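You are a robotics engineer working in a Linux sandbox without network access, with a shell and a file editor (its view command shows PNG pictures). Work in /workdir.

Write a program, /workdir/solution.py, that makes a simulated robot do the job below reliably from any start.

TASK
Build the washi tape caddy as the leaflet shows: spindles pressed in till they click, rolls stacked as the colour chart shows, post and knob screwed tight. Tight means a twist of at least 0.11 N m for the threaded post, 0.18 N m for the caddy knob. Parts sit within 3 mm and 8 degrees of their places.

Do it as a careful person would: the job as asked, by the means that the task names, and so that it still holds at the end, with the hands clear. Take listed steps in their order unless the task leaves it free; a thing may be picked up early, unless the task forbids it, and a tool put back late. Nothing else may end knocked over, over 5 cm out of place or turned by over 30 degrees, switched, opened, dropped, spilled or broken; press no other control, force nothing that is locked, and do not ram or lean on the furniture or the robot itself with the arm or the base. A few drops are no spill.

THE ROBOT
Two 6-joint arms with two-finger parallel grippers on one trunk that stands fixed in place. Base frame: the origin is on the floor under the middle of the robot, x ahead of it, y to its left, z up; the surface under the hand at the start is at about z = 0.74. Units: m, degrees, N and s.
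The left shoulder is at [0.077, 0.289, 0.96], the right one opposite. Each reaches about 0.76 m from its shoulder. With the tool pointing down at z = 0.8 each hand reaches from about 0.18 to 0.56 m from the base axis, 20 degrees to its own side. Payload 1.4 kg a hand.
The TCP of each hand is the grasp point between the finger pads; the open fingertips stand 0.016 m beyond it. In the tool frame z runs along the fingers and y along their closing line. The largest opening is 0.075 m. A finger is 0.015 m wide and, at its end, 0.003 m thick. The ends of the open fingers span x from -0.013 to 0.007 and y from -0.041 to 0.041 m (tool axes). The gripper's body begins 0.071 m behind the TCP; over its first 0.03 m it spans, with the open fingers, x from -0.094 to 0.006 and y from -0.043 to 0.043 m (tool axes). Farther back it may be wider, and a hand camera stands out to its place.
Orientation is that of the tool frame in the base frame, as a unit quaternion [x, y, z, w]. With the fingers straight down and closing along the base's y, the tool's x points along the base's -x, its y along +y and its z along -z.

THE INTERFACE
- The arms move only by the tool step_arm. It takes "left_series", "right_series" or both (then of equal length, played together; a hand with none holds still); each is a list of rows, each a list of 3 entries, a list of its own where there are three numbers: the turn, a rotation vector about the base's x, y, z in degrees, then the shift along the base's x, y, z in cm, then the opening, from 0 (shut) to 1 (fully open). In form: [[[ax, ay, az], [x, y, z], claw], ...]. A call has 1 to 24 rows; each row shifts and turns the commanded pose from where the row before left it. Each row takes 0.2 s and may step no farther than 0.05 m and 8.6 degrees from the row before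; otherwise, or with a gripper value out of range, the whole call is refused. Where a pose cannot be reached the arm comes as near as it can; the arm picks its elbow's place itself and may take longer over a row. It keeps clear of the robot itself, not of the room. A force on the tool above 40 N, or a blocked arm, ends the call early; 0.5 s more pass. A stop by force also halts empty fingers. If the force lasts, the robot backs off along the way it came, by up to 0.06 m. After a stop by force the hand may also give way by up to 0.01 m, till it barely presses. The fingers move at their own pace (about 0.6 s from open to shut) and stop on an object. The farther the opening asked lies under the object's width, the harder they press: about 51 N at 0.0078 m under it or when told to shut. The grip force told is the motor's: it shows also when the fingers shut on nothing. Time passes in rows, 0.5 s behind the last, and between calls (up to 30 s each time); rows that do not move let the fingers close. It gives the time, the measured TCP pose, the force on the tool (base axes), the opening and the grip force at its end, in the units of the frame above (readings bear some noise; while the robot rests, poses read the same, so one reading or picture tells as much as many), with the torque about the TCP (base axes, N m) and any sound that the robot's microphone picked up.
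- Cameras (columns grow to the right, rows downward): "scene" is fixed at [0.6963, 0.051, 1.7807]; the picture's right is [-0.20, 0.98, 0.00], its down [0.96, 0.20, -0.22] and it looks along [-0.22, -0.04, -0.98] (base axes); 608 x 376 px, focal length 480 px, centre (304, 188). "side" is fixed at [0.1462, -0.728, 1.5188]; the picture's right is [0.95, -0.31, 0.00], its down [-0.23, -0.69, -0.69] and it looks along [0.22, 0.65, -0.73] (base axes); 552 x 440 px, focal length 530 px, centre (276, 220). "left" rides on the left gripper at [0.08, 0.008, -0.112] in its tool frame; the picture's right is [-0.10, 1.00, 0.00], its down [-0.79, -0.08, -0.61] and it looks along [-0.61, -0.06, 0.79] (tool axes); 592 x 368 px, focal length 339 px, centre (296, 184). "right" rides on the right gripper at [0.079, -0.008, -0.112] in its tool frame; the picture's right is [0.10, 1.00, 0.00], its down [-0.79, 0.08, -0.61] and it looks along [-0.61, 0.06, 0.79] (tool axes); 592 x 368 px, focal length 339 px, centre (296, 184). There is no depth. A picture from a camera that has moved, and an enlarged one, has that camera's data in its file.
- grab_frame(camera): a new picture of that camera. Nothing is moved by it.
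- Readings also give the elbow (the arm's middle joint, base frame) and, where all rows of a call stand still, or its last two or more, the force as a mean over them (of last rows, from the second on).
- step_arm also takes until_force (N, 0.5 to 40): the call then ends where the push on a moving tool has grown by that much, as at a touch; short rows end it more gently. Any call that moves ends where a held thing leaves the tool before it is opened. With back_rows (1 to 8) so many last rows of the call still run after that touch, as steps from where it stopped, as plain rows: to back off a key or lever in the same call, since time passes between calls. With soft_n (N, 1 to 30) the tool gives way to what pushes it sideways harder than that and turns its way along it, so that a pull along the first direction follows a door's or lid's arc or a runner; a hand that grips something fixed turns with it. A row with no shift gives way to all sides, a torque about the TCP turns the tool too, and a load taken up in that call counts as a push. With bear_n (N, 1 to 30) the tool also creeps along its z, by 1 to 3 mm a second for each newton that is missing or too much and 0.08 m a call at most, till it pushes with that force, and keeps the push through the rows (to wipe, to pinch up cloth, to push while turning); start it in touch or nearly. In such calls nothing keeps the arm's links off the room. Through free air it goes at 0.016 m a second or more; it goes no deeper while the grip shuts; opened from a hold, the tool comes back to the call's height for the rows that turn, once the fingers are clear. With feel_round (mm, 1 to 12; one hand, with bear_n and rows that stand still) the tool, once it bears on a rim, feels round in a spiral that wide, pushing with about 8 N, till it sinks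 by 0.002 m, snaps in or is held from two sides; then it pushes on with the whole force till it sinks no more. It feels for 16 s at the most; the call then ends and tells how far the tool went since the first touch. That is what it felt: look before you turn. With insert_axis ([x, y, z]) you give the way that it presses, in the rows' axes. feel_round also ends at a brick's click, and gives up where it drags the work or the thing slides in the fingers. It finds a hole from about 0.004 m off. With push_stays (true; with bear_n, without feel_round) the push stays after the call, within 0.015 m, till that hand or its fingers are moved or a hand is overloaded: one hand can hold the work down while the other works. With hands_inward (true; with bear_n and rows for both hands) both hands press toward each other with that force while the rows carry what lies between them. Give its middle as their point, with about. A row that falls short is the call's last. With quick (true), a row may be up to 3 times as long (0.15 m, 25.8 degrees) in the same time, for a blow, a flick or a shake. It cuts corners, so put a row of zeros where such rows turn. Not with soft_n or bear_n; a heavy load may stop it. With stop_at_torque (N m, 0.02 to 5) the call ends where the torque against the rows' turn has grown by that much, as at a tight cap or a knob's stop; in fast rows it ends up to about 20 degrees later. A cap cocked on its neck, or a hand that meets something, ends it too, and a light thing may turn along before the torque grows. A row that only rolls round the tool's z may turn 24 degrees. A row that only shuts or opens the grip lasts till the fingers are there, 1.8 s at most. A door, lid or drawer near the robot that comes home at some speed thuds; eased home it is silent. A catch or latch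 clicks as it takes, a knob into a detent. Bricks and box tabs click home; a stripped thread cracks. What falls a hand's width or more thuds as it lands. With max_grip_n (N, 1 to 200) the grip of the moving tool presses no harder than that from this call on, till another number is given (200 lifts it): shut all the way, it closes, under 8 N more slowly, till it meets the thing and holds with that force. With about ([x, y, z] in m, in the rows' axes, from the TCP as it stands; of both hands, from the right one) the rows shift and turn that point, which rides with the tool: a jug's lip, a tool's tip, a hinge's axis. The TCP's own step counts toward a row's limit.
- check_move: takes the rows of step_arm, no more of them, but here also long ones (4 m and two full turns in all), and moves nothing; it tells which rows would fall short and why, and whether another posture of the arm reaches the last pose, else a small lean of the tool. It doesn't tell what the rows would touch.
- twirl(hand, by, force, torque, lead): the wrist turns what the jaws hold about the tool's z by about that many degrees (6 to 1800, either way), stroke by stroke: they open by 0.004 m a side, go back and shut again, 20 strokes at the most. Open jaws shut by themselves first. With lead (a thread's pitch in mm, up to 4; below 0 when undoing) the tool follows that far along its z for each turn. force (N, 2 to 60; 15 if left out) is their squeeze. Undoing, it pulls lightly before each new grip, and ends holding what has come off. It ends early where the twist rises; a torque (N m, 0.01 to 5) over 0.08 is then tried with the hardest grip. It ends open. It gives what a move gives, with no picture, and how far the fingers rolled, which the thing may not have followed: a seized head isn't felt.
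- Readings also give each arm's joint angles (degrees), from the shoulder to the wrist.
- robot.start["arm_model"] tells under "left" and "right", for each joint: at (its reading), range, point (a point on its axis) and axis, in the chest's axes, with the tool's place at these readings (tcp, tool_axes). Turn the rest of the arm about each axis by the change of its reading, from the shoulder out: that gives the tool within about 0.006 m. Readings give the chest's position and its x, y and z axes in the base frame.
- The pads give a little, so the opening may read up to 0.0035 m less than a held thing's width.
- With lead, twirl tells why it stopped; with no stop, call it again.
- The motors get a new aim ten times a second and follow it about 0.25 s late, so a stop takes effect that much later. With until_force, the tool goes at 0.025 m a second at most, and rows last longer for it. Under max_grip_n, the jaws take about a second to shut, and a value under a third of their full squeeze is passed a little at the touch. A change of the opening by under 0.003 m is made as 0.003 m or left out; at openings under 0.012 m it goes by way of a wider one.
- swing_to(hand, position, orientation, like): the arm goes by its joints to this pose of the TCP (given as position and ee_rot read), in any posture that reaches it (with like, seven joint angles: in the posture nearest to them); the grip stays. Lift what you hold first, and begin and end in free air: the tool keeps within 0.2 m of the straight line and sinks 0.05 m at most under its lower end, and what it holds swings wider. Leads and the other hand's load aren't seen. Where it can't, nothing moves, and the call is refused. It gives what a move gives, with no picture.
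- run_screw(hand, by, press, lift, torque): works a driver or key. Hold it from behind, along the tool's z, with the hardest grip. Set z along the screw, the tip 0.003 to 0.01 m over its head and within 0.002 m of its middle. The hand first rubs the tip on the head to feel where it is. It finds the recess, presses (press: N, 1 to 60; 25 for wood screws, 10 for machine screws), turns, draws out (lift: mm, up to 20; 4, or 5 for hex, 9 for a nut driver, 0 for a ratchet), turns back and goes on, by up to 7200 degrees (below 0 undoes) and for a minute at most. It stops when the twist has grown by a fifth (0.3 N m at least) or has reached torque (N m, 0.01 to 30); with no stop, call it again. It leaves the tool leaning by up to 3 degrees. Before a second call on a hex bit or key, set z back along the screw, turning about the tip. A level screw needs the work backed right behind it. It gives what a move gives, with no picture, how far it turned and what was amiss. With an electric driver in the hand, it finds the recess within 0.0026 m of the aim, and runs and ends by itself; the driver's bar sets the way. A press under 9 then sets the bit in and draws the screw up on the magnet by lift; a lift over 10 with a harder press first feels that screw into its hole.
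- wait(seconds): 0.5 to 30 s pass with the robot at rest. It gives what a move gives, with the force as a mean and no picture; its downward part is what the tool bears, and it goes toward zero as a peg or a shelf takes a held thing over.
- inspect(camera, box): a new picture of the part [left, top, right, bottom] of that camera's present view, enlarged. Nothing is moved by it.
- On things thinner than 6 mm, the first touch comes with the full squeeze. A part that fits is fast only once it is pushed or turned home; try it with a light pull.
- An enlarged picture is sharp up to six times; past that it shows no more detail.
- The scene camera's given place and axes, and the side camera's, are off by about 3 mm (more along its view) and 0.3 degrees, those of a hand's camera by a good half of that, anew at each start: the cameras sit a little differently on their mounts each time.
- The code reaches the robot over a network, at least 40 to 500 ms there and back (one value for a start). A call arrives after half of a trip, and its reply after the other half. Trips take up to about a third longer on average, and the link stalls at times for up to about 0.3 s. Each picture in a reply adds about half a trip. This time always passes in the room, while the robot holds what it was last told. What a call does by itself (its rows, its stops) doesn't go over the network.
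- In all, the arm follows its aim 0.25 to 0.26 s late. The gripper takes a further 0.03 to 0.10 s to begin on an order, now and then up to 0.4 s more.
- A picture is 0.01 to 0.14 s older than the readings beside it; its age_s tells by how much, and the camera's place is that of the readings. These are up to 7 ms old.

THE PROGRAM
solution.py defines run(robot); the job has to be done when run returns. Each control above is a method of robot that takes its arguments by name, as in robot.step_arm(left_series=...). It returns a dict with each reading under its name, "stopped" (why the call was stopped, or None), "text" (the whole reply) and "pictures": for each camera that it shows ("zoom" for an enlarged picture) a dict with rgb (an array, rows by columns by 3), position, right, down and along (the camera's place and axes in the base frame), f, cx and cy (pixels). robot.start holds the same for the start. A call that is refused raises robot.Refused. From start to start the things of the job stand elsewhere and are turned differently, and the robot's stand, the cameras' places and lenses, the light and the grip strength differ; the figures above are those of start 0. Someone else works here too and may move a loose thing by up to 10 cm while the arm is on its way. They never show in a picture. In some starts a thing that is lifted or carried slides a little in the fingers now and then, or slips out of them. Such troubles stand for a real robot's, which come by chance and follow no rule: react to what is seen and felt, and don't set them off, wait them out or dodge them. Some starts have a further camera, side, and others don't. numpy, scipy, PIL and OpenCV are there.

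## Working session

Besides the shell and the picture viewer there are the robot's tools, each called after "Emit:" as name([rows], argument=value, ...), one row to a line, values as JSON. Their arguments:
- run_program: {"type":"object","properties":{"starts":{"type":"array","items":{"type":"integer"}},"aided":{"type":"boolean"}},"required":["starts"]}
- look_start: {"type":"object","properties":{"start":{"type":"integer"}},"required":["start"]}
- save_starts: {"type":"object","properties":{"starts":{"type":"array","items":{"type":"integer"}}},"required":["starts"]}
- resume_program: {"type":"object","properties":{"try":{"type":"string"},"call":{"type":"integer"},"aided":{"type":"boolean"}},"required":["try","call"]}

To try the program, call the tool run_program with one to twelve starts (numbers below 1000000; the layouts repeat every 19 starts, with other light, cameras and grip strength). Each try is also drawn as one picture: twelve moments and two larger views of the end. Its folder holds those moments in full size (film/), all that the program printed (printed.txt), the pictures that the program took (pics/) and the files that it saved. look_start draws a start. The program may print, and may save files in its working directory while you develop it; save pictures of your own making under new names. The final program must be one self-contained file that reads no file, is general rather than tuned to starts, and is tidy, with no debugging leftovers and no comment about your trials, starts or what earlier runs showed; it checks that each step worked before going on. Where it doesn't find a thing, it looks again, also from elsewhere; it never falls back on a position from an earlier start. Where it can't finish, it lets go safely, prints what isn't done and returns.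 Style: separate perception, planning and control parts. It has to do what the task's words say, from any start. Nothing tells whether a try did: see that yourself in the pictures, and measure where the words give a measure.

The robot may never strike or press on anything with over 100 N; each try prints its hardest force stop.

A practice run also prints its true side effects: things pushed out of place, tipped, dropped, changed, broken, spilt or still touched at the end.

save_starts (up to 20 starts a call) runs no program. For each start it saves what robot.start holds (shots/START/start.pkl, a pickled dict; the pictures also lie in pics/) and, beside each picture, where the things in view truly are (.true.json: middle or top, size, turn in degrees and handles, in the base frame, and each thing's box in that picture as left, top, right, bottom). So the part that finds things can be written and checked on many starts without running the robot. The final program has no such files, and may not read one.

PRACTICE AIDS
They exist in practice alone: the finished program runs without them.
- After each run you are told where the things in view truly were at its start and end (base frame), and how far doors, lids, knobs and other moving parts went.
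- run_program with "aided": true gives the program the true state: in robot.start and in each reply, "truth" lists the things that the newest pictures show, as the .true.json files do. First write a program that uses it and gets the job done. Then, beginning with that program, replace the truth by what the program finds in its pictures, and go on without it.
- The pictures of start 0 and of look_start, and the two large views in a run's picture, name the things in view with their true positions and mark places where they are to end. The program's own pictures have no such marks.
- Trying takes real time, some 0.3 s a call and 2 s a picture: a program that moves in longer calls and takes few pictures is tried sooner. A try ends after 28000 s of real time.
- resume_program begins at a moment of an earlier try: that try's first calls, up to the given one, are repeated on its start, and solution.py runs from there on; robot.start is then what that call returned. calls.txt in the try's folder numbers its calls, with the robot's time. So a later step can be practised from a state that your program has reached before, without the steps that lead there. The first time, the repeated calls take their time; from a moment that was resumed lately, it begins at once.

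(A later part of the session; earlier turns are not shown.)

```bash
cd /workdir && cat src/40_survey*
```

```text
class Scene:
    """What is known to stand on the table."""

    def __init__(self):
        self.parts = []

    def all(self, shape):
        return [part for part in self.parts if part.shape is shape]

    def the(self, shape):
        return self.all(shape)[0]

    def screens(self, part):
        """The things that may hide some of a part."""
        return [other for other in self.near(part.middle, 0.15, [part]) if other.shape not in (MAT, CHART)]

    def near(self, place, radius, but=()):
        return [part for part in self.parts
                if part not in but and length(part.middle - place) < radius + part.shape.extent]

    def floors(self):
        return [part for part in self.parts if part.shape in (MAT, RACK, BASE)]

    def ground(self, points):
        """The height of the surface that a thing would rest on at these points."""
        flat = np.array(points, float).reshape(-1, 3)
        heights = np.full(len(flat), TABLE_HEIGHT)
        for floor in self.floors():
            flat[:, 2] = floor.pose[2, 3] - 2.5 * MM
            heights = np.where(floor.gap(flat) < 0, np.maximum(heights, floor.pose[2, 3]), heights)
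        return heights.reshape(np.shape(points)[:-1])

    def settled(self, part):
        """The part as it comes to rest at its place: flat, or tipped over the mat's edge."""
        skin = apply(part.pose, part.shape.skin(3 * MM)) - part.middle

        def height(rotation):
            points = skin @ rotation.T
            return float((self.ground(points + part.middle) - points[:, 2]).max())

        best, lowest = np.eye(3), height(np.eye(3))
        under = self.ground(skin[skin[:, 2] < skin[:, 2].min() + 4 * MM] + part.middle)
        if np.ptp(under) > 0 and self.all(MAT):
            for axis in around(bearing(self.the(MAT).pose[:3, 0]) + np.arange(8) * 45 * DEG):
                for tilt in np.arange(2, 29, 2) * DEG:
                    level = height(turn(axis * tilt))
                    if level < lowest - 0.2 * MM:
                        best, lowest = turn(axis * tilt), level
        centre = np.r_[part.middle[:2], lowest]
        return part.at(frame(centre, best) @ frame(-part.middle) @ part.pose)

    def crowded(self, part):
        """Whether the part would be inside a known one."""
        skin = apply(part.pose, part.shape.skin(6 * MM) * 0.75 + part.shape.middle * 0.25)
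        return any(other.gap(skin).min() < -1.5 * MM for other in self.near(part.middle, part.shape.extent)
                   if other.shape not in (MAT, CHART, RACK))


def rest_guesses(scene, part, eye):
    """Where along its line of sight a spotted part may rest, and how it would lie there."""
    if isinstance(part.shape, Slab) or part.shape is BASE:
        return [part]
    if part.shape is SPINDLE and part.axis[2] > 0.9:
        holes = [apply(rack.pose, hole) for rack in scene.all(RACK) for hole in RACK_HOLES]
        return [part.at(frame(hole)) for hole in holes if length(hole - part.pose[:3, 3]) < 8 * MM]
    if part.shape is PLATE:
        return [part]
    guesses = []
    for level in sorted({TABLE_HEIGHT, *(floor.pose[2, 3] for floor in scene.floors())}):
        sight = (part.middle - eye) / (part.middle[2] - eye[2])
        moved = part.at(shifted(part.pose, sight * (level - TopView.LEVEL)))
        for nudge in np.array([(0, 0, 0), (3, 3, 0), (-3, -3, 0), (3, -3, 0), (-3, 3, 0)]) * MM:
            if abs(scene.ground(moved.middle + nudge) - level) < MM:
                rested = scene.settled(moved.at(shifted(moved.pose, nudge)))
                back = part.middle + sight * (rested.middle[2] - part.middle[2]) - rested.middle
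                guess = rested.at(shifted(rested.pose, back))
                if all(angle_between(guess.axis, other.axis) > 5 * DEG
                       or abs(guess.middle[2] - other.middle[2]) > 2.5 * MM for other in guesses):
                    guesses.append(guess)
    return guesses


def rest_doubt(part, shift):
    """How far off a resting part may be, if its place is known to within shift (MM)."""
    slope = angle_between(part.axis, Z)
    tipped = min(slope, abs(slope - np.pi / 2), np.pi - slope) > 1.5 * DEG
    tilt, rise = (5, 2) if tipped else (0.3, 0.3)
    spin = 0.3 if isinstance(part.shape, Turned) and not part.shape.holes and abs(part.axis[2]) > 0.7 else 5
    return spread([tilt, tilt, spin], [shift, shift, rise])


def refit(scene, part, views, doubt, reach, blockers=()):
    """The part moved onto its edges in the views, and the fit that did it."""
    fit = fit_edges([part], views, part.middle, doubt, reach, [*scene.screens(part), *blockers])
    return part.at(fit.motion @ part.pose), fit


def tint(scene, part, points, views, blockers=()):
    """The colour at some points of a part, in logarithms, against the mat's in the same light."""
    ring = part.middle + np.concatenate([(part.shape.extent * share + 12 * MM) * around(np.arange(36) * 10 * DEG)
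                                         for share in (1.0, 1.25, 1.5)])
    ring[:, 2] = scene.ground(ring)
    ring = ring[(ring[:, 2] < TopView.LEVEL + MM) & (scene.the(CHART).gap(ring) > 2 * MM)]
    for blocker in (*scene.near(part.middle, 0.2, [part, scene.the(MAT)]), *blockers):
        points, ring = (spots[~blocker.hides(spots, views[0].eye)] for spots in (points, ring))
    tints = []
    for view in views:
        own, ground = points[view.shows(points)], ring[view.shows(ring)]
        if len(own) > 2 and len(ground) > 5:
            light = np.log(view.colours(ground) + 20) - (ground[:, 2:] < TABLE_HEIGHT + MM) * TABLE_TINT
            tints.extend(np.log(view.colours(own) + 20) - np.median(light, axis=0))
    return np.median(tints, axis=0) if tints else None


TABLE_TINT = np.array([0.02, -0.06, -0.18])
TINTS = {"black": (-0.92, -0.87, -0.78), "brown": (-0.21, -0.44, -0.65), "grey": (-0.11, -0.05, 0.0),
         "white": (0.26, 0.28, 0.30), "red": (0.09, -0.68, -0.66), "orange": (0.22, -0.20, -0.77),
         "yellow": (0.24, 0.18, -0.69), "pink": (0.23, -0.05, 0.12), "purple": (-0.24, -0.52, 0.12),
         "blue": (-0.74, -0.41, 0.12), "teal": (-0.84, 0.03, 0.08), "green": (-0.58, -0.01, -0.49)}


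def name_colours(tints, names):
    """Gives each tint a different one of the names; None where none is near enough."""
    misses = np.linalg.norm(np.array(tints)[:, None] - np.array([TINTS[name] for name in names]), axis=2)
    named = [None] * len(tints)
    for row, column in zip(*linear_sum_assignment(np.minimum(misses, 0.8) ** 2)):
        if misses[row, column] < 0.55:
            named[row] = names[column]
    return named


def read_chart(scene, views, blockers=()):
    """The colours of each stack from the bottom up, or None if the chart can't be read."""
    chart = scene.the(CHART)
    ends = np.array([(x, y, 0) for x in (-4, -2, 0, 2, 4) for y in (-27.2, -26.2, 26.2, 27.2)]) * MM
    cells = [X * x + Y * y for y in CHART_COLUMNS.values() for x in CHART_ROWS]
    for pose in (chart.pose, chart.pose @ frame(rotation=turn(Z * np.pi))):
        tints = [tint(scene, chart, apply(pose, centre + ends), views, blockers) for centre in cells]
        if all(cell is not None for cell in tints):
            names = name_colours(tints, list(TINTS))
            if None not in names:
                return {stack: names[4 * k:4 * k + 4] for k, stack in enumerate(CHART_COLUMNS)}
    return None


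def leaflet_behind(mat):
    """The leaflet leans back from a line just behind the mat."""
    back = mat.pose[:3, 0] * np.sign(mat.pose[0, 0])
    rotation = turn(Z * bearing(back)) @ turn(Y * -61 * DEG)
    foot = np.r_[(mat.pose[:3, 3] + back * (MAT.size[0] / 2 + 0.03))[:2], TABLE_HEIGHT]
    return Part(LEAFLET, frame(foot + rotation[:, 0] * LEAFLET.size[0] / 2, rotation))


class Search:
    """Looks through views from one eye for the parts that the scene still lacks."""

    WORKSPACE = ((0.15, -0.58), (0.82, 0.58))
    COUNTS = {ROLL: 12, SPINDLE: 3}
    # The ways that things lie: shape, least merit, (tilt, turns, sweep, rise), size of the patches searched.
    USUAL = [(MAT, 0.45, (0, 120, 180, -MAT_HEIGHT), 1.2),
             (CHART, 0.55, (0, 120, 360, 0), 1.2),
             (BASE, 0.5, (0, 12, 120, 0), 0.3),
             (RACK, 0.58, (0, 45, 180, 0), 1.2),
             (PLATE, 0.5, (0, 20, 120, 8 * MM), 0.3),
             (ROLL, 0.55, (0, 1, 360, 0), 0.2),
             (SPINDLE, 0.42, (90, 45, 360, 0), 0.25),
             (SPINDLE, 0.42, (0, 1, 360, 2 * MM), 0.05),
             (POST, 0.58, (0, 1, 360, 0), 0.05),
             (KNOB, 0.4, (0, 1, 360, 0), 0.2)]
    FALLEN = [(PLATE, 0.5, (0, 20, 120, 0), 0.3),
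              (PLATE, 0.5, (0, 20, 120, -MAT_HEIGHT), 0.3),
              (ROLL, 0.5, (90, 18, 180, 0), 0.2),
              (POST, 0.5, (90, 45, 360, 0), 0.25),
              (KNOB, 0.42, (90, 24, 360, 0), 0.2),
              (KNOB, 0.42, (180, 1, 360, 0), 0.2)]

    def __init__(self, scene, views, blockers, region=WORKSPACE, phantoms=()):
        """phantoms are parts that once seemed to be there, and weren't at a closer look."""
        self.scene, self.views, self.blockers, self.region, self.phantoms = scene, views, blockers, region, phantoms
        self.nearness = float(np.clip(views[0].eye[2] - TABLE_HEIGHT, 0.45, 1.0))
        self.tops = {}

    @classmethod
    def grid(cls, spacing):
        """Spots all over the table."""
        axes = (np.arange(low, high, spacing) for low, high in zip(*cls.WORKSPACE))
        return np.array([(x, y, TopView.LEVEL) for x, y in itertools.product(*axes)])

    @classmethod
    def within_sight(cls, scene, view, gripper, phantoms=()):
        """A search of as much of the table as a hand's camera shows well."""
        grid = cls.grid(0.02)
        shown = grid[view.shows(grid) & (np.linalg.norm(grid - view.eye, axis=1) < 0.52), :2]
        region = (shown.min(0), shown.max(0) + 0.02) if len(shown) else cls.WORKSPACE
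        return cls(scene, [view], [ROBOT_BENCH, gripper], region, phantoms)

    @classmethod
    def lacking(cls, scene, wanted):
        """How many of each wanted shape the scene lacks."""
        counts = {shape: cls.COUNTS.get(shape, 1) - len(scene.all(shape)) for shape, *_ in wanted}
        return {shape: count for shape, count in counts.items() if count > 0}

    def recheck(self, parts):
        """Drops those of some known parts that the views don't bear out, and gives them."""
        doubted = [part for part in parts
                   if refit(self.scene, part, self.views, rest_doubt(part, 3), 4 * MM, self.blockers)[1].support < 0.45]
        self.scene.parts = [part for part in self.scene.parts if part not in doubted]
        return doubted

    @classmethod
    def restore(cls, scene, parts):
        """Takes back known parts that a search has neither found nor ruled out: they may be hidden."""
        for part in parts:
            most = 1 if part.colour else cls.COUNTS.get(part.shape, 1)
            if sum(other.name == part.name for other in scene.parts) < most and not scene.crowded(part):
                scene.parts.append(part)

    def top(self, shape):
        coarse = isinstance(shape, Slab)
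        if coarse not in self.tops:
            self.tops[coarse] = TopView(self.views, self.region, *((3 * MM, 0.42) if coarse else (1.5 * MM, 0.11)))
            self.tops[coarse].erase([part for part in self.scene.parts if not (coarse and part.shape is MAT)])
        self.tops[coarse].blank(self.blockers + [leaflet_behind(mat) for mat in self.scene.all(MAT)])
        return self.tops[coarse]

    def run(self, wanted):
        for shape, lacking in self.lacking(self.scene, wanted).items():
            if shape is MAT or self.scene.all(MAT):
                found = [pair for way in wanted if way[0] is shape for pair in self.spot(*way, lacking)]
                self.take(shape, [part for _, part in sorted(found, key=lambda pair: -pair[0])], lacking)

    def take(self, shape, candidates, lacking):
        taken = []
        for part in candidates:
            if len(taken) < lacking and not self.scene.crowded(part):
                taken.append(part)
                self.scene.parts.append(part)
        if shape is ROLL and taken:
            self.name_rolls(taken)
        for top in self.tops.values():
            top.erase([part for part in taken if part.shape is not MAT])

    def name_rolls(self, rolls):
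        tints = {roll: tint(self.scene, roll, roll.face, self.views, self.blockers) for roll in rolls}
        tints = {roll: value for roll, value in tints.items() if value is not None}
        free = [name for name in TINTS if all(roll.colour != name for roll in self.scene.all(ROLL))]
        for roll, name in zip(tints, name_colours(list(tints.values()), free) if tints else ()):
            roll.colour = name
        self.scene.parts = [part for part in self.scene.parts if part.shape is not ROLL or part.colour]

    def spot(self, shape, least, way, patch, lacking):
        """The places where a shape is seen to lie in one way, as (merit, part)."""
        top, tried, found = self.top(shape), [], []
        likeness = top.paleness(self.scene.the(MAT)) if shape in (SPINDLE, KNOB) else None
        parts = [Part(shape, pose) for pose in resting_poses(shape, *way)]
        for score, part in top.matches(parts, patch * self.nearness, likeness):
            if len(tried) == 3 + lacking + 2 * (shape is SPINDLE) * lacking:
                break
            if all(length(part.middle - other.middle) > 15 * MM or part.axis @ other.axis < 0.7 for other in tried):
                guesses = [guess for guess in rest_guesses(self.scene, part, top.eye) if self.plausible(guess)]
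                if guesses:
                    tried.append(part)
                    support, part = self.best_fit(guesses, 2 * top.cell)
                    if part.lying:
                        support, part = self.best_fit([part, *part.lookalikes], 2 * top.cell)
                    found.append(((support + score) / 2 * (support > 0), part))
        return [(merit, part) for merit, part in found if merit > least]

    def plausible(self, part):
        """Whether there is room for a part, and enough of it shows from behind the known ones to judge by."""
        return not self.scene.crowded(part) and (
            isinstance(part.shape, Slab) or exposure(part, self.views[0].eye, self.scene.screens(part)) > 0.55)

    def best_fit(self, guesses, reach):
        """The support and the part for the best of some guesses; a phantom has no support."""
        fitted = [refit(self.scene, guess, self.views, rest_doubt(guess, 3), reach, self.blockers) for guess in guesses]
        return max(((fit.support * (not self.ruled_out(part)), part) for part, fit in fitted), key=lambda pair: pair[0])

    def ruled_out(self, part):
        return any(other.shape is part.shape and length(other.middle - part.middle) < 10 * MM
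                   and abs(other.axis @ part.axis) > np.cos(10 * DEG) for other in self.phantoms)
```

```bash
cd /workdir && cat src/70_work*
```

```text
class Workbench:
    """Both arms and what they know of the table: moves them about and looks at the work."""

    CALIBRATION_VIEWS, SEARCH_VIEWS = 7, 12
    SEEN, CLEAR = 0.4, 0.62

    def __init__(self, robot):
        self.link, self.scene = Link(robot), Scene()
        self.assembly, self.phantoms, self.lost = [], [], []
        self.arms = {hand: Arm(self.link, hand) for hand in HANDS}
        self.planner = Planner(self.scene, {hand: arm.calibration for hand, arm in self.arms.items()})

    def other(self, arm):
        return self.arms[HANDS[arm.hand == HANDS[0]]]

    @property
    def base(self):
        return self.assembly[0]

    def loose(self, step):
        """The parts on the table that would do for a step."""
        return [part for part in self.scene.all(step.shape) if part not in self.assembly and part.colour == step.colour]

    def blockers(self, *but):
        """All that may stand between a camera and the parts that it looks at."""
        return [part for part in self.scene.parts if part not in but and part.shape not in (MAT, CHART)] + self.own_parts()

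    def own_parts(self):
        return [ROBOT_BENCH] + [blocker for arm in self.arms.values() for blocker in (arm.gripper, arm.links)]

    # ---- Getting about

    def travel(self, arm, joints, opening=None):
        """Takes an arm to joint readings, clear of the things on the table."""
        balls = Gripper.balls(round(max(arm.opening, opening or 0), 3))
        if arm.held:
            skin = apply(arm.grip, arm.held.shape.skin(12 * MM))
            balls = np.r_[balls, np.c_[skin, np.zeros(len(skin))]]
        idle = self.other(arm)
        obstacles = self.planner.obstacles(arm.held) + [idle.links, Part(Cluster(Gripper.BULK), idle.pose)]
        route = self.planner.route(arm.hand, arm.joints, joints, balls, obstacles)
        arm.drift, arm.anchored, arm.lag = np.eye(4), False, arm.lag / 2
        arm.asked = arm.asked if opening is None else opening
        arm.follow(route)

    def rest(self, arm, joints):
        if length(joints - arm.joints) > 5 * DEG:
            self.travel(arm, joints)

    def post_lookout(self, arm):
        self.rest(arm, self.planner.lookouts[arm.hand])

    def travel_to(self, arm, pose, opening=None):
        """Takes a hand to a pose, once the other one is out of its way."""
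        self.post_lookout(self.other(arm))
        arm.drift = np.eye(4)
        self.travel(arm, arm.joints_at(pose), opening)

    def park(self):
        for arm in sorted(self.arms.values(), key=lambda arm: abs(arm.pose[1, 3])):
            self.rest(arm, self.planner.parking(arm.hand))

    # ---- Looking over the table

    def survey(self, wanted):
        """Checks the loose parts against the scene camera's views, searches these for the rest, and gives them."""
        self.park()
        search = Search(self.scene, self.link.scene_views(Search.WORKSPACE), self.own_parts(), phantoms=self.phantoms)
        doubted = search.recheck([part for part in self.scene.parts
                                  if part not in self.assembly and part.shape not in (MAT, CHART)])
        note("doubted", [part.name for part in doubted])
        search.run(wanted)
        Search.restore(self.scene, doubted)
        self.lost += [part for part in doubted if part not in self.scene.parts]
        return search.views

    def overview(self, arm, joints):
        """A hand's view of the table from a stance, or None. The known parts in it calibrate the arm."""
        calibration = arm.calibration
        try:
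            self.travel(arm, joints)
        except Mishap:
            return None
        picture = self.link.picture(arm.hand)
        read = View.told_pose(picture) @ inverse(calibration.told_camera)
        calibration.see_fingers(picture, arm.opening)
        view = View(picture, arm.pose @ calibration.camera)
        for wide in (False, True)[calibration.doubt(read) > DEG:]:
            camera, fit = locate_camera(self.scene.parts, view, [arm.gripper, ROBOT_BENCH], wide)
            if fit.support > 0.5:
                break
        if fit.support > self.SEEN:
            calibration.learn(read, camera, fit)
            view.pose = camera
        elif calibration.doubt(read) > DEG:
            return None
        return view, Gripper(view.pose @ inverse(calibration.camera), arm.opening)

    def calibrate(self, arm):
        """Learns how the arm truly stands; gives the overviews that it took for that."""
        arm.calibration.see_fingers(self.link.lenses[arm.hand], self.link.robot.start[f"{arm.hand}_grip_width"])
        stances, overviews = list(self.planner.calibration_stances(arm.hand, self.CALIBRATION_VIEWS)), []
        joints = stances[0]
        while stances:
            stances.sort(key=lambda stance: abs(stance - joints).max())
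            joints = stances.pop(0)
            overviews.append(self.overview(arm, joints))
        self.travel(arm, self.planner.parking(arm.hand))
        return [overview for overview in overviews if overview]

    def search_closely(self, wanted):
        """Goes over the table with the hands' cameras till the wanted parts are found; first where they were last."""
        shapes = [shape for shape, *_ in wanted]
        stances = self.planner.search_stances([part.middle for part in self.lost if part.shape in shapes][-2:])
        for _ in range(self.SEARCH_VIEWS):
            if Search.lacking(self.scene, wanted):
                hand, joints = next(stances)
                idle = self.other(self.arms[hand])
                self.rest(idle, self.planner.parking(idle.hand))
                overview = self.overview(self.arms[hand], joints)
                if overview:
                    Search.within_sight(self.scene, *overview, self.phantoms).run(wanted)

    # ---- Looking at the assembly

    def shows_assembly(self, fit):
        """The more edges of the assembly are in sight, the smaller the share of them that proves a fit."""
        return fit.support > self.SEEN or fit.merit > 7.5

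    def follow_assembly(self, view, shift, spin):
        """Finds the base, which is loose, within a shift and a spin of where it was."""
        centre = self.base.pose[:3, 3]
        fit = seek_edges(self.assembly, [view], centre, spread([0.02, 0.02, 3], [3, 3, 0.05]), 2 * MM,
                         self.blockers(*self.assembly), shifts_within(shift, 3 * MM, X, Y), turns_within(spin, 4 * DEG, Z, centre))
        note("  follow", fit)
        if self.shows_assembly(fit):
            moved = fit.motion @ self.base.pose
            motion = frame(np.r_[moved[:2, 3], centre[2]], turn(Z * bearing(moved[:3, 0]))) @ inverse(self.base.pose)
            for part in self.assembly:
                part.pose = motion @ part.pose
        return self.shows_assembly(fit)

    def find_assembly(self):
        """Looks for the base in the scene camera, with the arms out of the way."""
        self.park()
        for shift in (0.03, 0.12):
            view = View(self.link.picture("scene", None, bounds(self.assembly, shift)))
            if self.follow_assembly(view, shift, 56 * DEG):
                return self.planner.choose_lookouts()
        raise Mishap("the base is not found")

    def anchor(self, arm, view):
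        """Corrects an arm's drift, and its view, by the sight of the assembly."""
        centre, doubt = self.base.pose[:3, 3], spread([0.4, 0.4, 1.5], 3)
        blockers = self.blockers(*self.assembly)
        fit = best_of(*(fit_edges(self.assembly, [view], centre, doubt, reach, blockers) for reach in (2.5 * MM, 7 * MM)))
        if fit.support < self.CLEAR:
            wide = seek_edges(self.assembly, [view], centre, doubt, 2 * MM, blockers,
                              shifts_within(12 * MM, 3 * MM, X, Y, Z), turns_within(4 * DEG, 4 * DEG, Z, centre))
            fit = likelier(fit, wide, self.assembly) if arm.anchored else best_of(fit, wide)
        note("  anchor", arm.hand, fit)
        arm.anchored = self.shows_assembly(fit)
        if arm.anchored:
            arm.drift, view.pose = inverse(fit.motion) @ arm.drift, inverse(fit.motion) @ view.pose
            if arm.held:
                arm.held.pose = arm.pose @ arm.grip
        return arm.anchored

    def watch(self, watcher, parts=(), spin=12 * DEG):
        """The idle hand's view of some parts at the assembly, or None if it doesn't show the base.

        Once the hand is anchored, its views tell how the base moves.
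        """
        view = watcher.look(np.r_[bounds([*parts, *self.assembly], 15 * MM)])
        seen = self.follow_assembly(view, 12 * MM, spin) if watcher.anchored else self.anchor(watcher, view)
        return view if seen else None

    def both_views(self, arm, part):
        """The views of a part at the assembly through the other hand's camera and through the hand's own."""
        side = self.watch(self.other(arm), [part])
        own = arm.look(np.r_[bounds([part], 10 * MM), bounds([self.base], 2 * MM)])
        if not self.anchor(arm, own) and side is None:
            raise Mishap("the base is not where it was")
        return [own] if side is None else [own, side]

    def see_reversed(self, part, views, merit, blockers):
        """Whether the part fits the views better end for end than with a merit; its pose is put right then."""
        for twin in part.lookalikes:
            fit = fit_edges([twin], views, twin.middle, spread(1, 2), 4 * MM, blockers)
            note("  reversed", fit.merit, "against", merit)
            if fit.support > self.SEEN and fit.merit > 1.04 * merit:
                part.pose = fit.motion @ twin.pose
                return True
        return False

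    def see_held(self, arm, whole=False):
        """Finds how the held part stands to the assembly; where it shows whole, also which way up it is.

        It may have slid or turned between the pads; that is believed where it fits the pictures much better.
        """
        part, views = arm.held, self.both_views(arm, arm.held)
        axes, pads, blockers = arm.pose[:3, :3], apply(arm.pose, Z * 9 * MM), self.blockers(part)
        near = fit_edges([part], views, pads, spread((1, 1.5, 1), (2, 1, 2), axes), 3 * MM, blockers)
        wide = seek_edges([part], views, pads, spread((0.5, 1.5, 0.5), (1.5, 0.7, 1.5), axes), MM, blockers,
                          shifts_within(16 * MM, 1.5 * MM, axes[:, 0], axes[:, 2]), turns_within(21 * DEG, 3 * DEG, axes[:, 1], pads))
        fit = likelier(near, wide, [part])
        note("  held", fit, "near" if fit is near else "wide", near.merit, wide.merit, "DISPUTED" * fit.disputed)
        seen = part.at(fit.motion @ part.pose)
        if isinstance(part.shape, Turned):
            seen.pose[:3, :3] = turn_onto(part.axis, seen.axis) @ part.pose[:3, :3]
        if not (whole and self.see_reversed(seen, views, fit.merit, blockers)) and (fit.support < self.SEEN or fit.disputed):
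            raise Mishap(f"the {part.name} is not seen in the hand")
        part.pose, arm.grip = seen.pose, inverse(arm.pose) @ seen.pose

    def see_seated(self, part, step, views):
        """How far above its seat a part stands; infinite if it is not seen there."""
        seat, middle = self.base.pose @ step.seat, step.entries[0] / 2
        yaw = bearing(seat[:3, 0]) if part.shape is PLATE else bearing(part.pose[:3, 0])
        guess = part.at(frame(seat[:3, 3] + Z * middle, turn(Z * yaw)))
        play = {ROLL: 1.5, PLATE: 0.6}.get(part.shape, 0.25)
        shifts = shifts_within(middle + 2 * MM, 0.75 * MM, Z)[:, None] @ shifts_within(play * MM, 1.4 * MM, X, Y)
        fit = seek_edges([guess], views, guess.middle, spread(play, (play, play, 1.5)), 0.8 * MM, self.blockers(part),
                         shifts.reshape(-1, 4, 4))
        note("  seated", fit, (apply(fit.motion, guess.pose[:3, 3]) - seat[:3, 3]) / MM)
        if fit.support < self.SEEN:
            return np.inf
        part.pose = fit.motion @ guess.pose
        return part.pose[2, 3] - seat[2, 3]


class Handling:
    """What the hands do with a part: take it up, bring it to its seat and make it fast."""

    ARM_DOUBT = spread(0.4, 2.5)
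    PECKS, PECK_DEPTH, PECK_RISE, DRAG, PIVOT = 10, 5.5 * MM, 3.5 * MM, 10 * MM, 10 * DEG
    TORQUES = {POST: 0.2, KNOB: 0.26}
    STROKES, SWEEP, PROVING_SWEEP, STROKE_PUSH = 80, 104 * DEG, 50 * DEG, 11

    def __init__(self, bench):
        self.bench, self.planner = bench, bench.planner
        self.handled, self.last_hold = None, None

    # ---- Picking up and setting down

    def approach(self, step, part, transfer, lift):
        """Brings open fingers over a part. The more often the step has failed, the less room they ask for."""
        arm = self.bench.arms[transfer.hand]
        self.handled, self.last_hold = part, (arm.hand, inverse(part.pose) @ transfer.pick)
        if transfer.cost > Planner.WORST_COST * max(len(step.failures), 1):
            raise Mishap(f"no hand can get at the {part.name}")
        opening = GRASPS[part.shape].width + 2 * Planner.PICK_MARGIN
        self.bench.travel_to(arm, self.planner.hover(part, transfer.pick, lift), opening)
        return arm

    def close_on(self, arm, part, pick, lift):
        """Lowers the open fingers round a part and shuts them."""
        arm.move(backed(pick, 0.7 * lift), backed(pick, 0.5 * MM), pace=0.015)
        arm.settle(pick, 1.2 * MM)
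        arm.shut(GRASPS[part.shape].squeeze)
        note("shut", arm.opening, arm.told("grasp_force"), dif(arm.pose, pick))
        if not arm.spans(part.shape):
            raise Mishap(f"the fingers did not close on the {part.name}")
        miss = inverse(pick) @ arm.pose
        arm.held, arm.grip = part, frame(-miss[:3, 3] * [1, 0, 1]) @ inverse(pick) @ part.pose
        return arm

    def regrasp(self, step):
        """Takes hold of a step's part where it stands on its seat."""
        transfer, lift = self.planner.regrip(step.part, step), step.lift + 10 * MM
        arm = self.approach(step, step.part, transfer, lift)
        if not self.bench.anchor(arm, arm.look(bounds(self.bench.assembly, 15 * MM))):
            raise Mishap("the base is not where it was")
        return self.close_on(arm, step.part, transfer.pick, lift)

    def grasp(self, step, part, transfer):
        """Closes a hand on a loose part; None if the part is not quite where the transfer expects it."""
        bench, arm = self.bench, self.approach(step, part, transfer, Planner.PICK_LIFT)
        view, blockers = arm.look(bounds([part], 0.035)), bench.blockers(part)
        doubt = self.ARM_DOUBT + rest_doubt(part, 1.5)
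        fit = fit_edges([part], [view], part.middle, doubt, 7 * MM, blockers)
        if fit.support < bench.CLEAR or part.lying:
            spin = 24 * DEG * (part.lying or part.shape is PLATE)
            wide = seek_edges([part], [view], part.middle, doubt, 1.5 * MM, blockers,
                              shifts_within(24 * MM, 2 * MM, X, Y), turns_within(spin, 4 * DEG, Z, part.middle))
            fit = best_of(fit, wide)
        note("pick", part.name, arm.hand, transfer.cost, fit)
        seen = part.at(fit.motion @ part.pose)
        if part.lying and bench.see_reversed(seen, [view], fit.merit, blockers):
            part.pose = seen.pose
            return None
        if fit.support < bench.SEEN or exposure(seen, view.eye, bench.scene.screens(part)) < 0.4:
            bench.phantoms.append(part.at(part.pose))
            raise Mishap(f"the {part.name} is not where it was")
        if length(fit.pivot - part.middle) > 8 * MM or length(turn_vector(fit.motion[:3, :3])) > 8 * DEG:
            part.pose = seen.pose
            return None
        arm.drift = inverse(fit.motion) @ arm.drift
        return self.close_on(arm, part, transfer.pick, Planner.PICK_LIFT)

    def fetch(self, step):
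        """Takes up the handiest part for a step, in a grasp that suits its seat; by way of the mat if need be."""
        choices = self.bench.loose(step)
        if not choices:
            raise Mishap(f"the {step.name} is not found")
        for _ in range(6):
            part, transfer = self.planner.choose(choices, step)
            arm, choices = self.grasp(step, part, transfer), [part]
            if arm:
                arm.move(backed(arm.pose, Planner.PICK_LIFT), pace=0.02)
                if transfer.stop is None:
                    return arm
                self.set_down(arm, [transfer.stop])
        raise Mishap(f"the {step.name} could not be taken up")

    def set_down(self, arm, stops):
        """Lays the held part on the mat, in the first of some poses that the hand can bring it to."""
        part = arm.held
        landing = self.planner.landing(arm.hand, part, arm.grip, list(stops))
        if landing is None:
            raise Mishap(f"the {part.name} can't be laid down")
        down, stop = landing
        self.bench.travel_to(arm, raised(down, 30 * MM))
        arm.move(raised(down, 12 * MM), pace=0.015)
        arm.bear(raised(down, -2 * MM))
        arm.ease()
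        self.let_go(arm, raised(down, Planner.PICK_LIFT), Planner.PICK_MARGIN)
        part.pose, self.handled = stop, None

    def let_go(self, arm, retreat, margin):
        arm.open(GRASPS[arm.held.shape].width + 2 * margin)
        arm.move(retreat, pace=0.02)

    # ---- Bringing a part to its seat

    def present(self, arm, step):
        """Carries the held part to above its seat; gives the pose on the base at which it is to be let go."""
        bench, part = self.bench, arm.held
        if bench.watch(bench.other(arm)) is None:
            raise Mishap("the base is not where it was")
        limit = Planner.WORST_COST
        for _ in range(3):
            grip = arm.grip
            release, cost = self.planner.release(arm.hand, part, step, grip)
            if cost > limit:
                break
            release, limit = inverse(bench.base.pose) @ release, min(limit, max(cost, Planner.FAIR_COST) + 2)
            bench.travel_to(arm, self.over(step, release, step.lift) @ inverse(grip))
            bench.see_held(arm, whole=True)
            slid = difference(arm.grip, grip)
            if length(slid[:3]) < 5 * DEG and length(slid[3:]) < 7 * MM:
                return release
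        raise Mishap(f"the {part.name} sits badly in the hand")

    def over(self, step, release, height):
        """The pose of a part at a height over its seat."""
        return self.bench.base.pose @ raised(release, step.seat[2, 3] + height - release[2, 3])

    def engage(self, arm, step, release):
        """Sets the held part onto its peg or into its hole.

        It is lowered a little way; where it is stopped short it is rubbed round, or lifted, set right by
        what the cameras show, and tried again. After some misses the tries go round the likeliest place.
        """
        bench, part, grip = self.bench, arm.held, arm.grip
        bench.link.clicked = False
        entries, bias, pecks, home = list(step.entries), np.zeros(3), 0, bench.base.pose[:3, 3]
        for _ in range(self.PECKS + 6):
            seeking = (0, 1, -1)[pecks % 3] * (pecks > 2)
            aside, swing = 1.1 * step.play * heading(pecks * 137 * DEG) * abs(seeking), seeking * step.swing
            above, below = (stepped(self.over(step, release, entries[0] + rise), np.r_[Z * swing, aside - bias])
                            @ inverse(arm.grip) for rise in (self.PECK_RISE, -self.PECK_DEPTH))
            miss = difference(self.over(step, release, entries[0] + self.PECK_RISE), part.pose)
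            corner = raised(arm.pose, miss[5]) if miss[5] > 0 else raised(above, -miss[5])
            if length(miss[3:]) > 9 * step.play or length(miss[3:5]) > 3.5 * step.play:
                note("align", miss / UN)
                arm.move(corner, above, pace=0.012)
                bench.see_held(arm)
                continue
            arm.lead(arm.path(corner, above), 0.01)
            arm.queue()
            arm.bear(below, pace=0.003)
            error, sunk = self.see_entry(arm, step, release, entries[0])
            note("peck", pecks, "before", miss / UN, "after", np.r_[0, 0, 0, error / MM], "aside", aside[:2] / MM, arm.told("wrist_force"))
            if not sunk:
                bias = (bias + error - aside) * [0.5, 0.5, 0]
                pecks += 1
                if part.shape in (SPINDLE, POST) and length(error[:2]) < 3.5 * MM:
                    self.circle(arm, shifted(below, -error * [1, 1, 0]))
                    error, sunk = self.see_entry(arm, step, release, entries[0])
                    note("circled", error / MM, sunk, arm.told("wrist_force"))
            if sunk:
                entries.pop(0)
                if not entries:
                    step.part = part
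                    return
            pivoted = length(difference(arm.grip, grip)[:3]) > self.PIVOT
            if pecks == self.PECKS or pivoted or length(bench.base.pose[:3, 3] - home) > self.DRAG:
                break
        raise Mishap(f"the {part.name} does not go on")

    def see_entry(self, arm, step, release, entry):
        """How far the held part is from an entry, and whether it has sunk past it."""
        self.bench.see_held(arm)
        error = arm.held.pose[:3, 3] - self.over(step, release, entry)[:3, 3]
        return error, error[2] + length(error[:2]) / 2 < -step.bite

    def circle(self, arm, centre):
        """Rubs the held part round on a rim under a light push, so that it slips over it."""
        ring = [shifted(centre, 3 * MM * min(k / 3, 1, (14 - k) / 2) * heading(k * 60 * DEG)) for k in range(1, 15)]
        arm.bear(*ring, pace=0.0045, push=3)

    # ---- Making it fast

    def slide_home(self, arm, step, release):
        """Lowers a roll or the plate as far as the fingers have room, and lets it go."""
        part = arm.held
        down, up = (self.over(step, release, height) @ inverse(arm.grip)
                    for height in (release[2, 3] - step.seat[2, 3] - 0.5 * MM, step.clear + 12 * MM))
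        arm.bear(down, pace=0.01)
        note("slid", dif(arm.pose, down), arm.told("wrist_force"))
        if arm.pose[2, 3] > down[2, 3] + 8 * MM:
            arm.bear(arm.pose)
        self.let_go(arm, up, Planner.PLACE_MARGIN)
        step.fastened = True

    def press_home(self, arm, step, release):
        """Presses a spindle down, harder and harder, till it clicks. One that isn't in its socket is kept in hand."""
        bench, part = self.bench, arm.held
        level = (bench.base.pose @ step.seat)[2, 3]
        home = raised(arm.pose, level - part.pose[2, 3])
        for push in (10, 15, 20, 25, 30):
            if not bench.link.clicked and length(arm.told("wrist_force")) < 31:
                arm.bear(home, push=push, pace=0.012)
                note("press", push, dif(arm.pose, home), arm.told("wrist_force"), arm.told("torque"))
        arm.bear(home, pace=0.02)
        note("eased", dif(arm.pose, home), arm.told("wrist_force"))
        step.fastened = bench.link.clicked
        if not step.fastened:
            bench.see_held(arm)
            if part.pose[2, 3] - level > step.entries[0] - 2 * MM:
                step.part = None
                raise Mishap(f"the {part.name} has missed its socket")
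            step.fastened = part.pose[2, 3] - level < 0.7 * MM
        self.let_go(arm, self.planner.way_out(arm.hand, home, 35 * MM), Planner.PICK_MARGIN)
        if not step.fastened:
            raise Mishap(f"the {part.name} has not clicked")

    def screw_home(self, arm, step, release):
        """Turns the post or the knob stroke by stroke, till the torque stops one stroke and at once the next.

        The base is loose. The hand presses it down so that it doesn't turn along, and each
        stroke draws it back towards where it stood.
        """
        bench, part = self.bench, arm.held
        home, stopped = bench.base.pose[:3, 3], False
        height = part.pose[2, 3] - (bench.base.pose @ step.seat)[2, 3]
        for _ in range(self.STROKES):
            proving = stopped
            poses = self.turn_back(arm, step, height, self.PROVING_SWEEP if proving else self.SWEEP)
            pull = (home - bench.base.pose[:3, 3]).clip(-3 * MM, 3 * MM) * (not proving)
            turned, stopped = self.turn_on(arm, step, shifted(poses, np.linspace(0, 1, len(poses))[:, None] * pull), proving)
            if stopped and proving and turned < 15 * DEG:
                break
            view = bench.watch(bench.other(arm), [part], 56 * DEG)
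            if view is None:
                raise Mishap("the base is not where it was")
            seen = bench.see_seated(part, step, [view])
            height = seen if np.isfinite(seen) else height
        else:
            raise Mishap(f"the {part.name} does not get tight")
        arm.move(self.planner.way_out(arm.hand, arm.pose, 40 * MM), pace=0.02)
        step.fastened = True

    def turn_back(self, arm, step, height, sweep):
        """Takes open fingers back round the part, and gives the poses of the next stroke.

        A hand that still holds the part starts from where it is, so that the thread catches first.
        """
        hold = inverse(arm.grip) if arm.held else self.last_hold[1]
        yaw = bearing(arm.pose[:3, 1]) - bearing(hold[:3, 1])
        step.part.pose = frame(apply(self.bench.base.pose, step.seat[:3, 3]) + Z * height, turn(Z * yaw))
        angles = self.planner.stroke(arm.hand, step.part, hold, 2 * np.pi if arm.held else sweep)
        if len(angles) < 6:
            raise Mishap(f"there is no room to turn the {step.name}")
        if arm.held:
            angles = np.linspace(0, np.clip(angles[-1], -sweep, 0), 20)
        else:
            arm.lead(arm.path(*step.part.pose @ spins(np.linspace(0, angles[0], 12)) @ hold), ease=0.1)
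            arm.finish()
        return step.part.pose @ spins(angles) @ hold

    def turn_on(self, arm, step, poses, slowly):
        """Grips, turns through one stroke and lets go; gives the angle, and whether the torque ended it."""
        grasps, joints, push = GRASPS[step.shape], arm.joints_at(poses), self.STROKE_PUSH
        arm.lead(joints[:1])
        arm.asked = 0.0
        arm.queue()
        arm.lead(joints[:1], 0.015, push)
        arm.finish(max_grip_n=grasps.squeeze)
        if not arm.spans(step.shape):
            raise Mishap(f"the fingers did not close on the {step.name}")
        start = arm.pose
        arm.lead(joints, push=push, ease=0.1, turn_pace=2.5 * DEG if slowly else Arm.TURN_PACE)
        stopped = arm.play(stop_at_torque=self.TORQUES[step.shape])
        turned = wrap(bearing(start[:3, 1]) - bearing(arm.pose[:3, 1]))
        note("turned", turned / DEG, "of", len(poses) * 4, slowly, dif(arm.pose, poses[int(np.argmin([length(difference(pose, arm.pose)[:3]) for pose in poses]))]), arm.opening, arm.told("wrist_force"), arm.told("torque"))
        if stopped and "torque" not in stopped:
            raise Blocked(f"the {arm.hand} arm was stopped: {stopped}")
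        arm.lead(arm.wanted[None], 0.02)
        arm.queue()
        arm.open(grasps.width + 2 * Planner.PICK_MARGIN)
        if arm.pose[2, 3] > poses[0, 2, 3] + 7 * MM:
            raise Mishap(f"the hand has slipped up the {step.name}")
        return turned, bool(stopped)
```

```bash
cd /workdir && cat src/80_job* src/90_run*; cat tmp/h3.py tmp/hv.py tmp/h4.py tmp/gr.py
```

```text
class Job:
    """Goes through the steps of the leaflet, and puts right what goes wrong."""

    ATTEMPTS = 9

    def __init__(self, robot):
        self.bench = Workbench(robot)
        self.hands, self.steps = Handling(self.bench), None
        self.troubles = (Mishap, robot.Refused, ValueError, LookupError)

    def prepare(self):
        """Finds the parts, reads the chart and calibrates the arms."""
        bench, scene = self.bench, self.bench.scene
        chart = None
        for _ in range(3):
            if chart is None or not scene.all(BASE):
                views = bench.survey(Search.USUAL)
                chart = read_chart(scene, views, bench.own_parts()) if scene.all(CHART) else None
        if not scene.all(BASE):
            raise Mishap("the base is not found")
        base = scene.the(BASE)
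        base.pose = frame(base.pose[:3, 3], turn(Z * wrap(bearing(base.pose[:3, 0]), 120 * DEG)))
        bench.assembly = [base]
        bench.planner.take_stock()
        note("parts", len(scene.parts), chart)
        for arm in bench.arms.values():
            for view, gripper in bench.calibrate(arm):
                if Search.lacking(scene, Search.USUAL):
                    Search.within_sight(scene, view, gripper).run(Search.USUAL)
                if chart is None and scene.all(CHART):
                    chart = read_chart(scene, [view], [gripper])
            note("calibration", len(arm.calibration.sightings), arm.calibration.offsets / DEG, len(scene.parts))
        bench.search_closely(Search.USUAL)
        bench.planner.take_stock()
        if chart is None:
            raise Mishap("the colour chart can't be read")
        self.steps = leaflet_steps(chart)
        ckpt(self, 0)

    def work(self):
        """Does the steps in their order; after a mishap it puts things right and tries the step again."""
        while self.steps:
            step = self.steps[0]
            for attempt in range(self.ATTEMPTS):
                try:
                    note("STEP", step.name, self.bench.link.reply["time"])
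                    if attempt:
                        self.recover(step)
                    self.perform(step)
                    break
                except self.troubles as trouble:
                    note("MISHAP", trouble)
                    print(f"{step.name}: {trouble}")
                    step.failures += [self.hands.last_hold] * (self.hands.last_hold is not None)
            else:
                raise Mishap(f"the {step.name} has failed {self.ATTEMPTS} times")
            self.bench.assembly.append(step.part)
            self.steps.pop(0)
            ckpt(self, len(self.bench.assembly) - 1)

    def withdraw(self):
        """Leaves the hands empty and clear of the table, whatever state the work is in."""
        for _ in range(3):
            with contextlib.suppress(*self.troubles):
                if self.steps:
                    self.empty_hands(self.steps[0])
                return self.bench.park()

    def perform(self, step):
        """Does a step, or what is left of it, and checks that the part is home."""
        bench, hands = self.bench, self.hands
        if step.part is None:
            arm = hands.fetch(step)
            release = hands.present(arm, step)
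            hands.engage(arm, step, release)
        else:
            seat = bench.base.pose @ step.seat
            if step.part.pose[2, 3] - seat[2, 3] < step.tolerance and (step.fastened or not GRASPS[step.shape].push):
                return
            bench.link.clicked = False
            arm = hands.regrasp(step)
            release = inverse(bench.base.pose) @ step.part.pose
            release[:3, 3] = step.seat[:3, 3]
        make_fast = {POST: hands.screw_home, KNOB: hands.screw_home, SPINDLE: hands.press_home}
        make_fast.get(step.shape, hands.slide_home)(arm, step, release)
        step.part.pose = hands.over(step, release, 0)
        if not bench.see_seated(step.part, step, bench.both_views(arm, step.part)) < step.tolerance:
            raise Mishap(f"the {step.name} is not seen to be home")

    def empty_hands(self, step):
        """Lets go of what is on its seat, lays down what else is held, and lifts the hands clear."""
        bench = self.bench
        for arm in bench.arms.values():
            arm.rows = []
            if arm.held is None or arm.held is step.part or not arm.spans(arm.held.shape):
                if arm.asked == 0:
                    arm.lead(arm.wanted[None])
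                    arm.queue()
                    arm.open(min(max(arm.opening, GRASPS[step.shape].width) + 8 * MM, Gripper.FULL_OPENING))
            rise = bench.base.pose[2, 3] + 0.12 - arm.pose[2, 3]
            if arm.held:
                rise = min(rise + 0.03, 25 * MM)
            if rise > 5 * MM:
                with contextlib.suppress(Blocked):
                    arm.move(bench.planner.way_out(arm.hand, arm.pose, rise), pace=0.012)
            if arm.held:
                self.hands.set_down(arm, bench.planner.stops(arm.held))

    def recover(self, step):
        """Frees the hands, and finds out anew where the base and the loose parts are."""
        bench, scene = self.bench, self.bench.scene
        self.empty_hands(step)
        if self.hands.handled in scene.parts and self.hands.handled not in bench.assembly:
            scene.parts.remove(self.hands.handled)
            bench.lost.append(self.hands.handled)
        bench.find_assembly()
        if step.part and self.on_seat(step):
            return
        wanted = Search.USUAL + [way for way in Search.FALLEN if way[0] is step.shape]
        bench.survey(wanted)
        if self.lacks(step) and not self.on_seat(step):
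            bench.search_closely([way for way in wanted if way[0] is step.shape])
            if self.lacks(step):
                bench.phantoms.clear()

    def lacks(self, step):
        """Whether fewer parts of the step's kind are known than the steps that are left need."""
        needed = [other for other in self.steps if (other.shape, other.colour) == (step.shape, step.colour)]
        return len(self.bench.loose(step)) < len(needed)

    def on_seat(self, step):
        """Looks from both sides whether the step's part stands on its seat, and notes it if so."""
        bench = self.bench
        part = Part(step.shape, bench.base.pose @ step.seat, step.colour)
        for arm in bench.arms.values():
            bench.post_lookout(arm)
        views = [bench.watch(arm, [part.at(raised(part.pose, step.entries[0]))]) for arm in bench.arms.values()]
        views = [view for view in views if view]
        if views and np.isfinite(bench.see_seated(part, step, views)):
            bench.scene.parts.append(part)
            step.part = self.hands.handled = part
        else:
            step.part, step.fastened = None, False
        return step.part is not None


def run(robot):
    job = Job(robot)
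    try:
        job.prepare()
        job.work()
    except job.troubles as trouble:
        print(f"Stopped: {trouble}.")
    job.withdraw()
    if job.steps is None:
        print("Not done: the whole caddy.")
    elif job.steps:
        print("Not done: " + ", ".join(step.name for step in job.steps) + ".")
    else:
        print("The caddy is built.")
from hv import *
G=program(); globals().update({k:v for k,v in G.items() if not k.startswith('__')})
ims=[]
for run,n,name,fresh in looks(G,['023_start94','023_start60','023_start64']):
    B,arm,part=fresh(); view=arm.look(bounds([part],.035)); rows=visible_edges([part],view.eye)
    print(run,n,name,part.middle.round(3),part.axis.round(2),'eye',view.eye.round(3),[(getattr(b,'name','gripper'),b.hides(rows[:,:3],view.eye).mean().round(2)) for b in B.blockers(part) if b.hides(rows[:,:3],view.eye).any()])
    if 'knob' in name:
        im=view.rgb.copy()
        for u in view.project(rows[:,:3]): cv2.circle(im,(int(u[0]),int(u[1])),1,(0,255,255),-1)
        cv2.putText(im,f'{run} {n}',(4,16),0,.55,(255,0,0),2); ims.append(cv2.resize(im,(444,276)))
while len(ims)%3: ims.append(ims[0]*0)
cv2.imwrite('/workdir/tmp/o.png',np.vstack([np.hstack(ims[k:k+3]) for k in range(0,len(ims),3)])[...,::-1])
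"""hv.py [runs] : see_held of the present src on the stored situations"""
import sys,glob,io,time; sys.path.insert(0,'/workdir')
from replay import *
np.set_printoptions(precision=2,suppress=True,linewidth=200)
class Short(Replay):
    def __init__(s,start,log): s.log=[None]+list(log); s.k=0; s.stop=99; s.start=start
def situations(G,runs,only=None):
    for run in runs:
        first,S=pickle.load(open(f'/workdir/tmp/held_021_start{run}.pkl','rb')); start=unpack(first[2])
        for n,name,b,pose,s,log in S:
            if only and not only(run,n,name): continue
            def fresh():
                R=Short(start,log); G['REC']=G['Rec'].__new__(G['Rec']); r=G['REC']; r.robot,r.start,r.Refused,r.log,r.n=R,start,Refused,[],0; r.pack=lambda x:None
                r.n,(B,arm,whole)=G['Un'](io.BytesIO(b)).load(); B.link.lenses=start['pictures']; G['LOG'].seek(0); G['LOG'].truncate(); return B,arm,whole
            yield run,n,name,pose,s,fresh
ALL=[39,41,42,44,48,49,55,59,62,66,70,75]
def looks(G,runs,only=None):
    for run in runs:
        first,S=pickle.load(open(f'/workdir/tmp/look_{run}.pkl','rb')); start=unpack(first[2])
        for n,name,b,_,_,log in S:
            if only and n not in only: continue
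            def fresh():
                R=Short(start,log); G['REC']=G['Rec'].__new__(G['Rec']); r=G['REC']; r.robot,r.start,r.Refused,r.log,r.n=R,start,Refused,[],0; r.pack=lambda x:None
                r.n,(B,arm,part)=G['Un'](io.BytesIO(b)).load(); B.link.lenses=start['pictures']; G['LOG'].seek(0); G['LOG'].truncate(); return B,arm,part
            yield run,n,name,fresh
from hv import *
G=program(); globals().update({k:v for k,v in G.items() if not k.startswith('__')})
sp=Search.spot
def spot(S,shape,least,way,patch,lacking):
    f=sp(S,shape,0.35,way,patch,lacking); print('     ',shape.name,way[0],[(round(float(m),2),p.middle.round(3).tolist(),p.axis.round(1).tolist()) for m,p in sorted(f,key=lambda x:-x[0])[:3]]); return [x for x in f if x[0]>least]
Search.spot=spot
for run,n,name,fresh in looks(G,['s023_start'+a for a in sys.argv[1:]]):
    B,_,step=fresh(); print(run,n,name,'phantoms',[(p.middle.round(3).tolist(),p.axis.round(1).tolist()) for p in B.phantoms]); t=time.process_time()
    B.park=lambda:None
    B.survey(Search.USUAL+[w for w in Search.FALLEN if w[0] is step.shape]); print('   ->',[(p.middle.round(3),p.axis.round(2)) for p in B.loose(step)],round(time.process_time()-t),flush=True)
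"""gr.py run ck: replays, and saves the situation of every close look of grasp -> tmp/look_RUN.pkl"""
import sys; sys.path.insert(0,'/workdir'); sys.path.insert(0,'/workdir/tmp')
from dumpseek import *
import io
run,ck=sys.argv[1:3]; stop=int(sys.argv[3]) if len(sys.argv)>3 else 10**9
folder='/workdir/runs/'+run; G=program_of(folder); R=Replay(folder,stop=stop); G['REC']=G['Rec'](R); G['REC'].pack=lambda r:r; J=G['load'](f'{folder}/ck_{ck}.pkl'); R.k=G['REC'].n
class Sink(list):
    def append(s,x): pass
G['REC'].log=Sink()
if 'DROP' in G:
    G['DROP']['plan']={}; drops=[int(l[1:l.index(']')]) for l in open(folder+'/notes.txt') if '] DROP ' in l]
    def play(arm,**o):
        if G['REC'].n in drops and arm.held:
            arm.rows=arm.rows[:5]; G['_play'](arm); arm.wanted=arm.aim=arm.joints; return 'the held thing left the tool'
        return G['_play'](arm,**o)
    G['Arm'].play=play
out=[]; H=G['Handling']; ap=H.approach
def approach(S,step,part,transfer,lift):
    arm=ap(S,step,part,transfer,lift); B=S.bench; buf=io.BytesIO(); reply,lenses=B.link.reply,B.link.lenses
    B.link.lenses=None; B.link.reply=dict(reply,pictures={}); G['Pk'](buf).dump((G['REC'].n,(B,arm,part))); B.link.reply,B.link.lenses=reply,lenses
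    if step.part is None: out.append((G['REC'].n+1,part.name,buf.getvalue(),None,None,R.log[R.k+1:R.k+2]))
    return arm
H.approach=approach
try: J.work()
except (End,Exception) as e: print(e)
except BaseException as e: print('aborted')
pickle.dump((R.log[0],out),open(f'/workdir/tmp/look_{run}.pkl','wb')); print(run,[(o[0],o[1]) for o in out])
```

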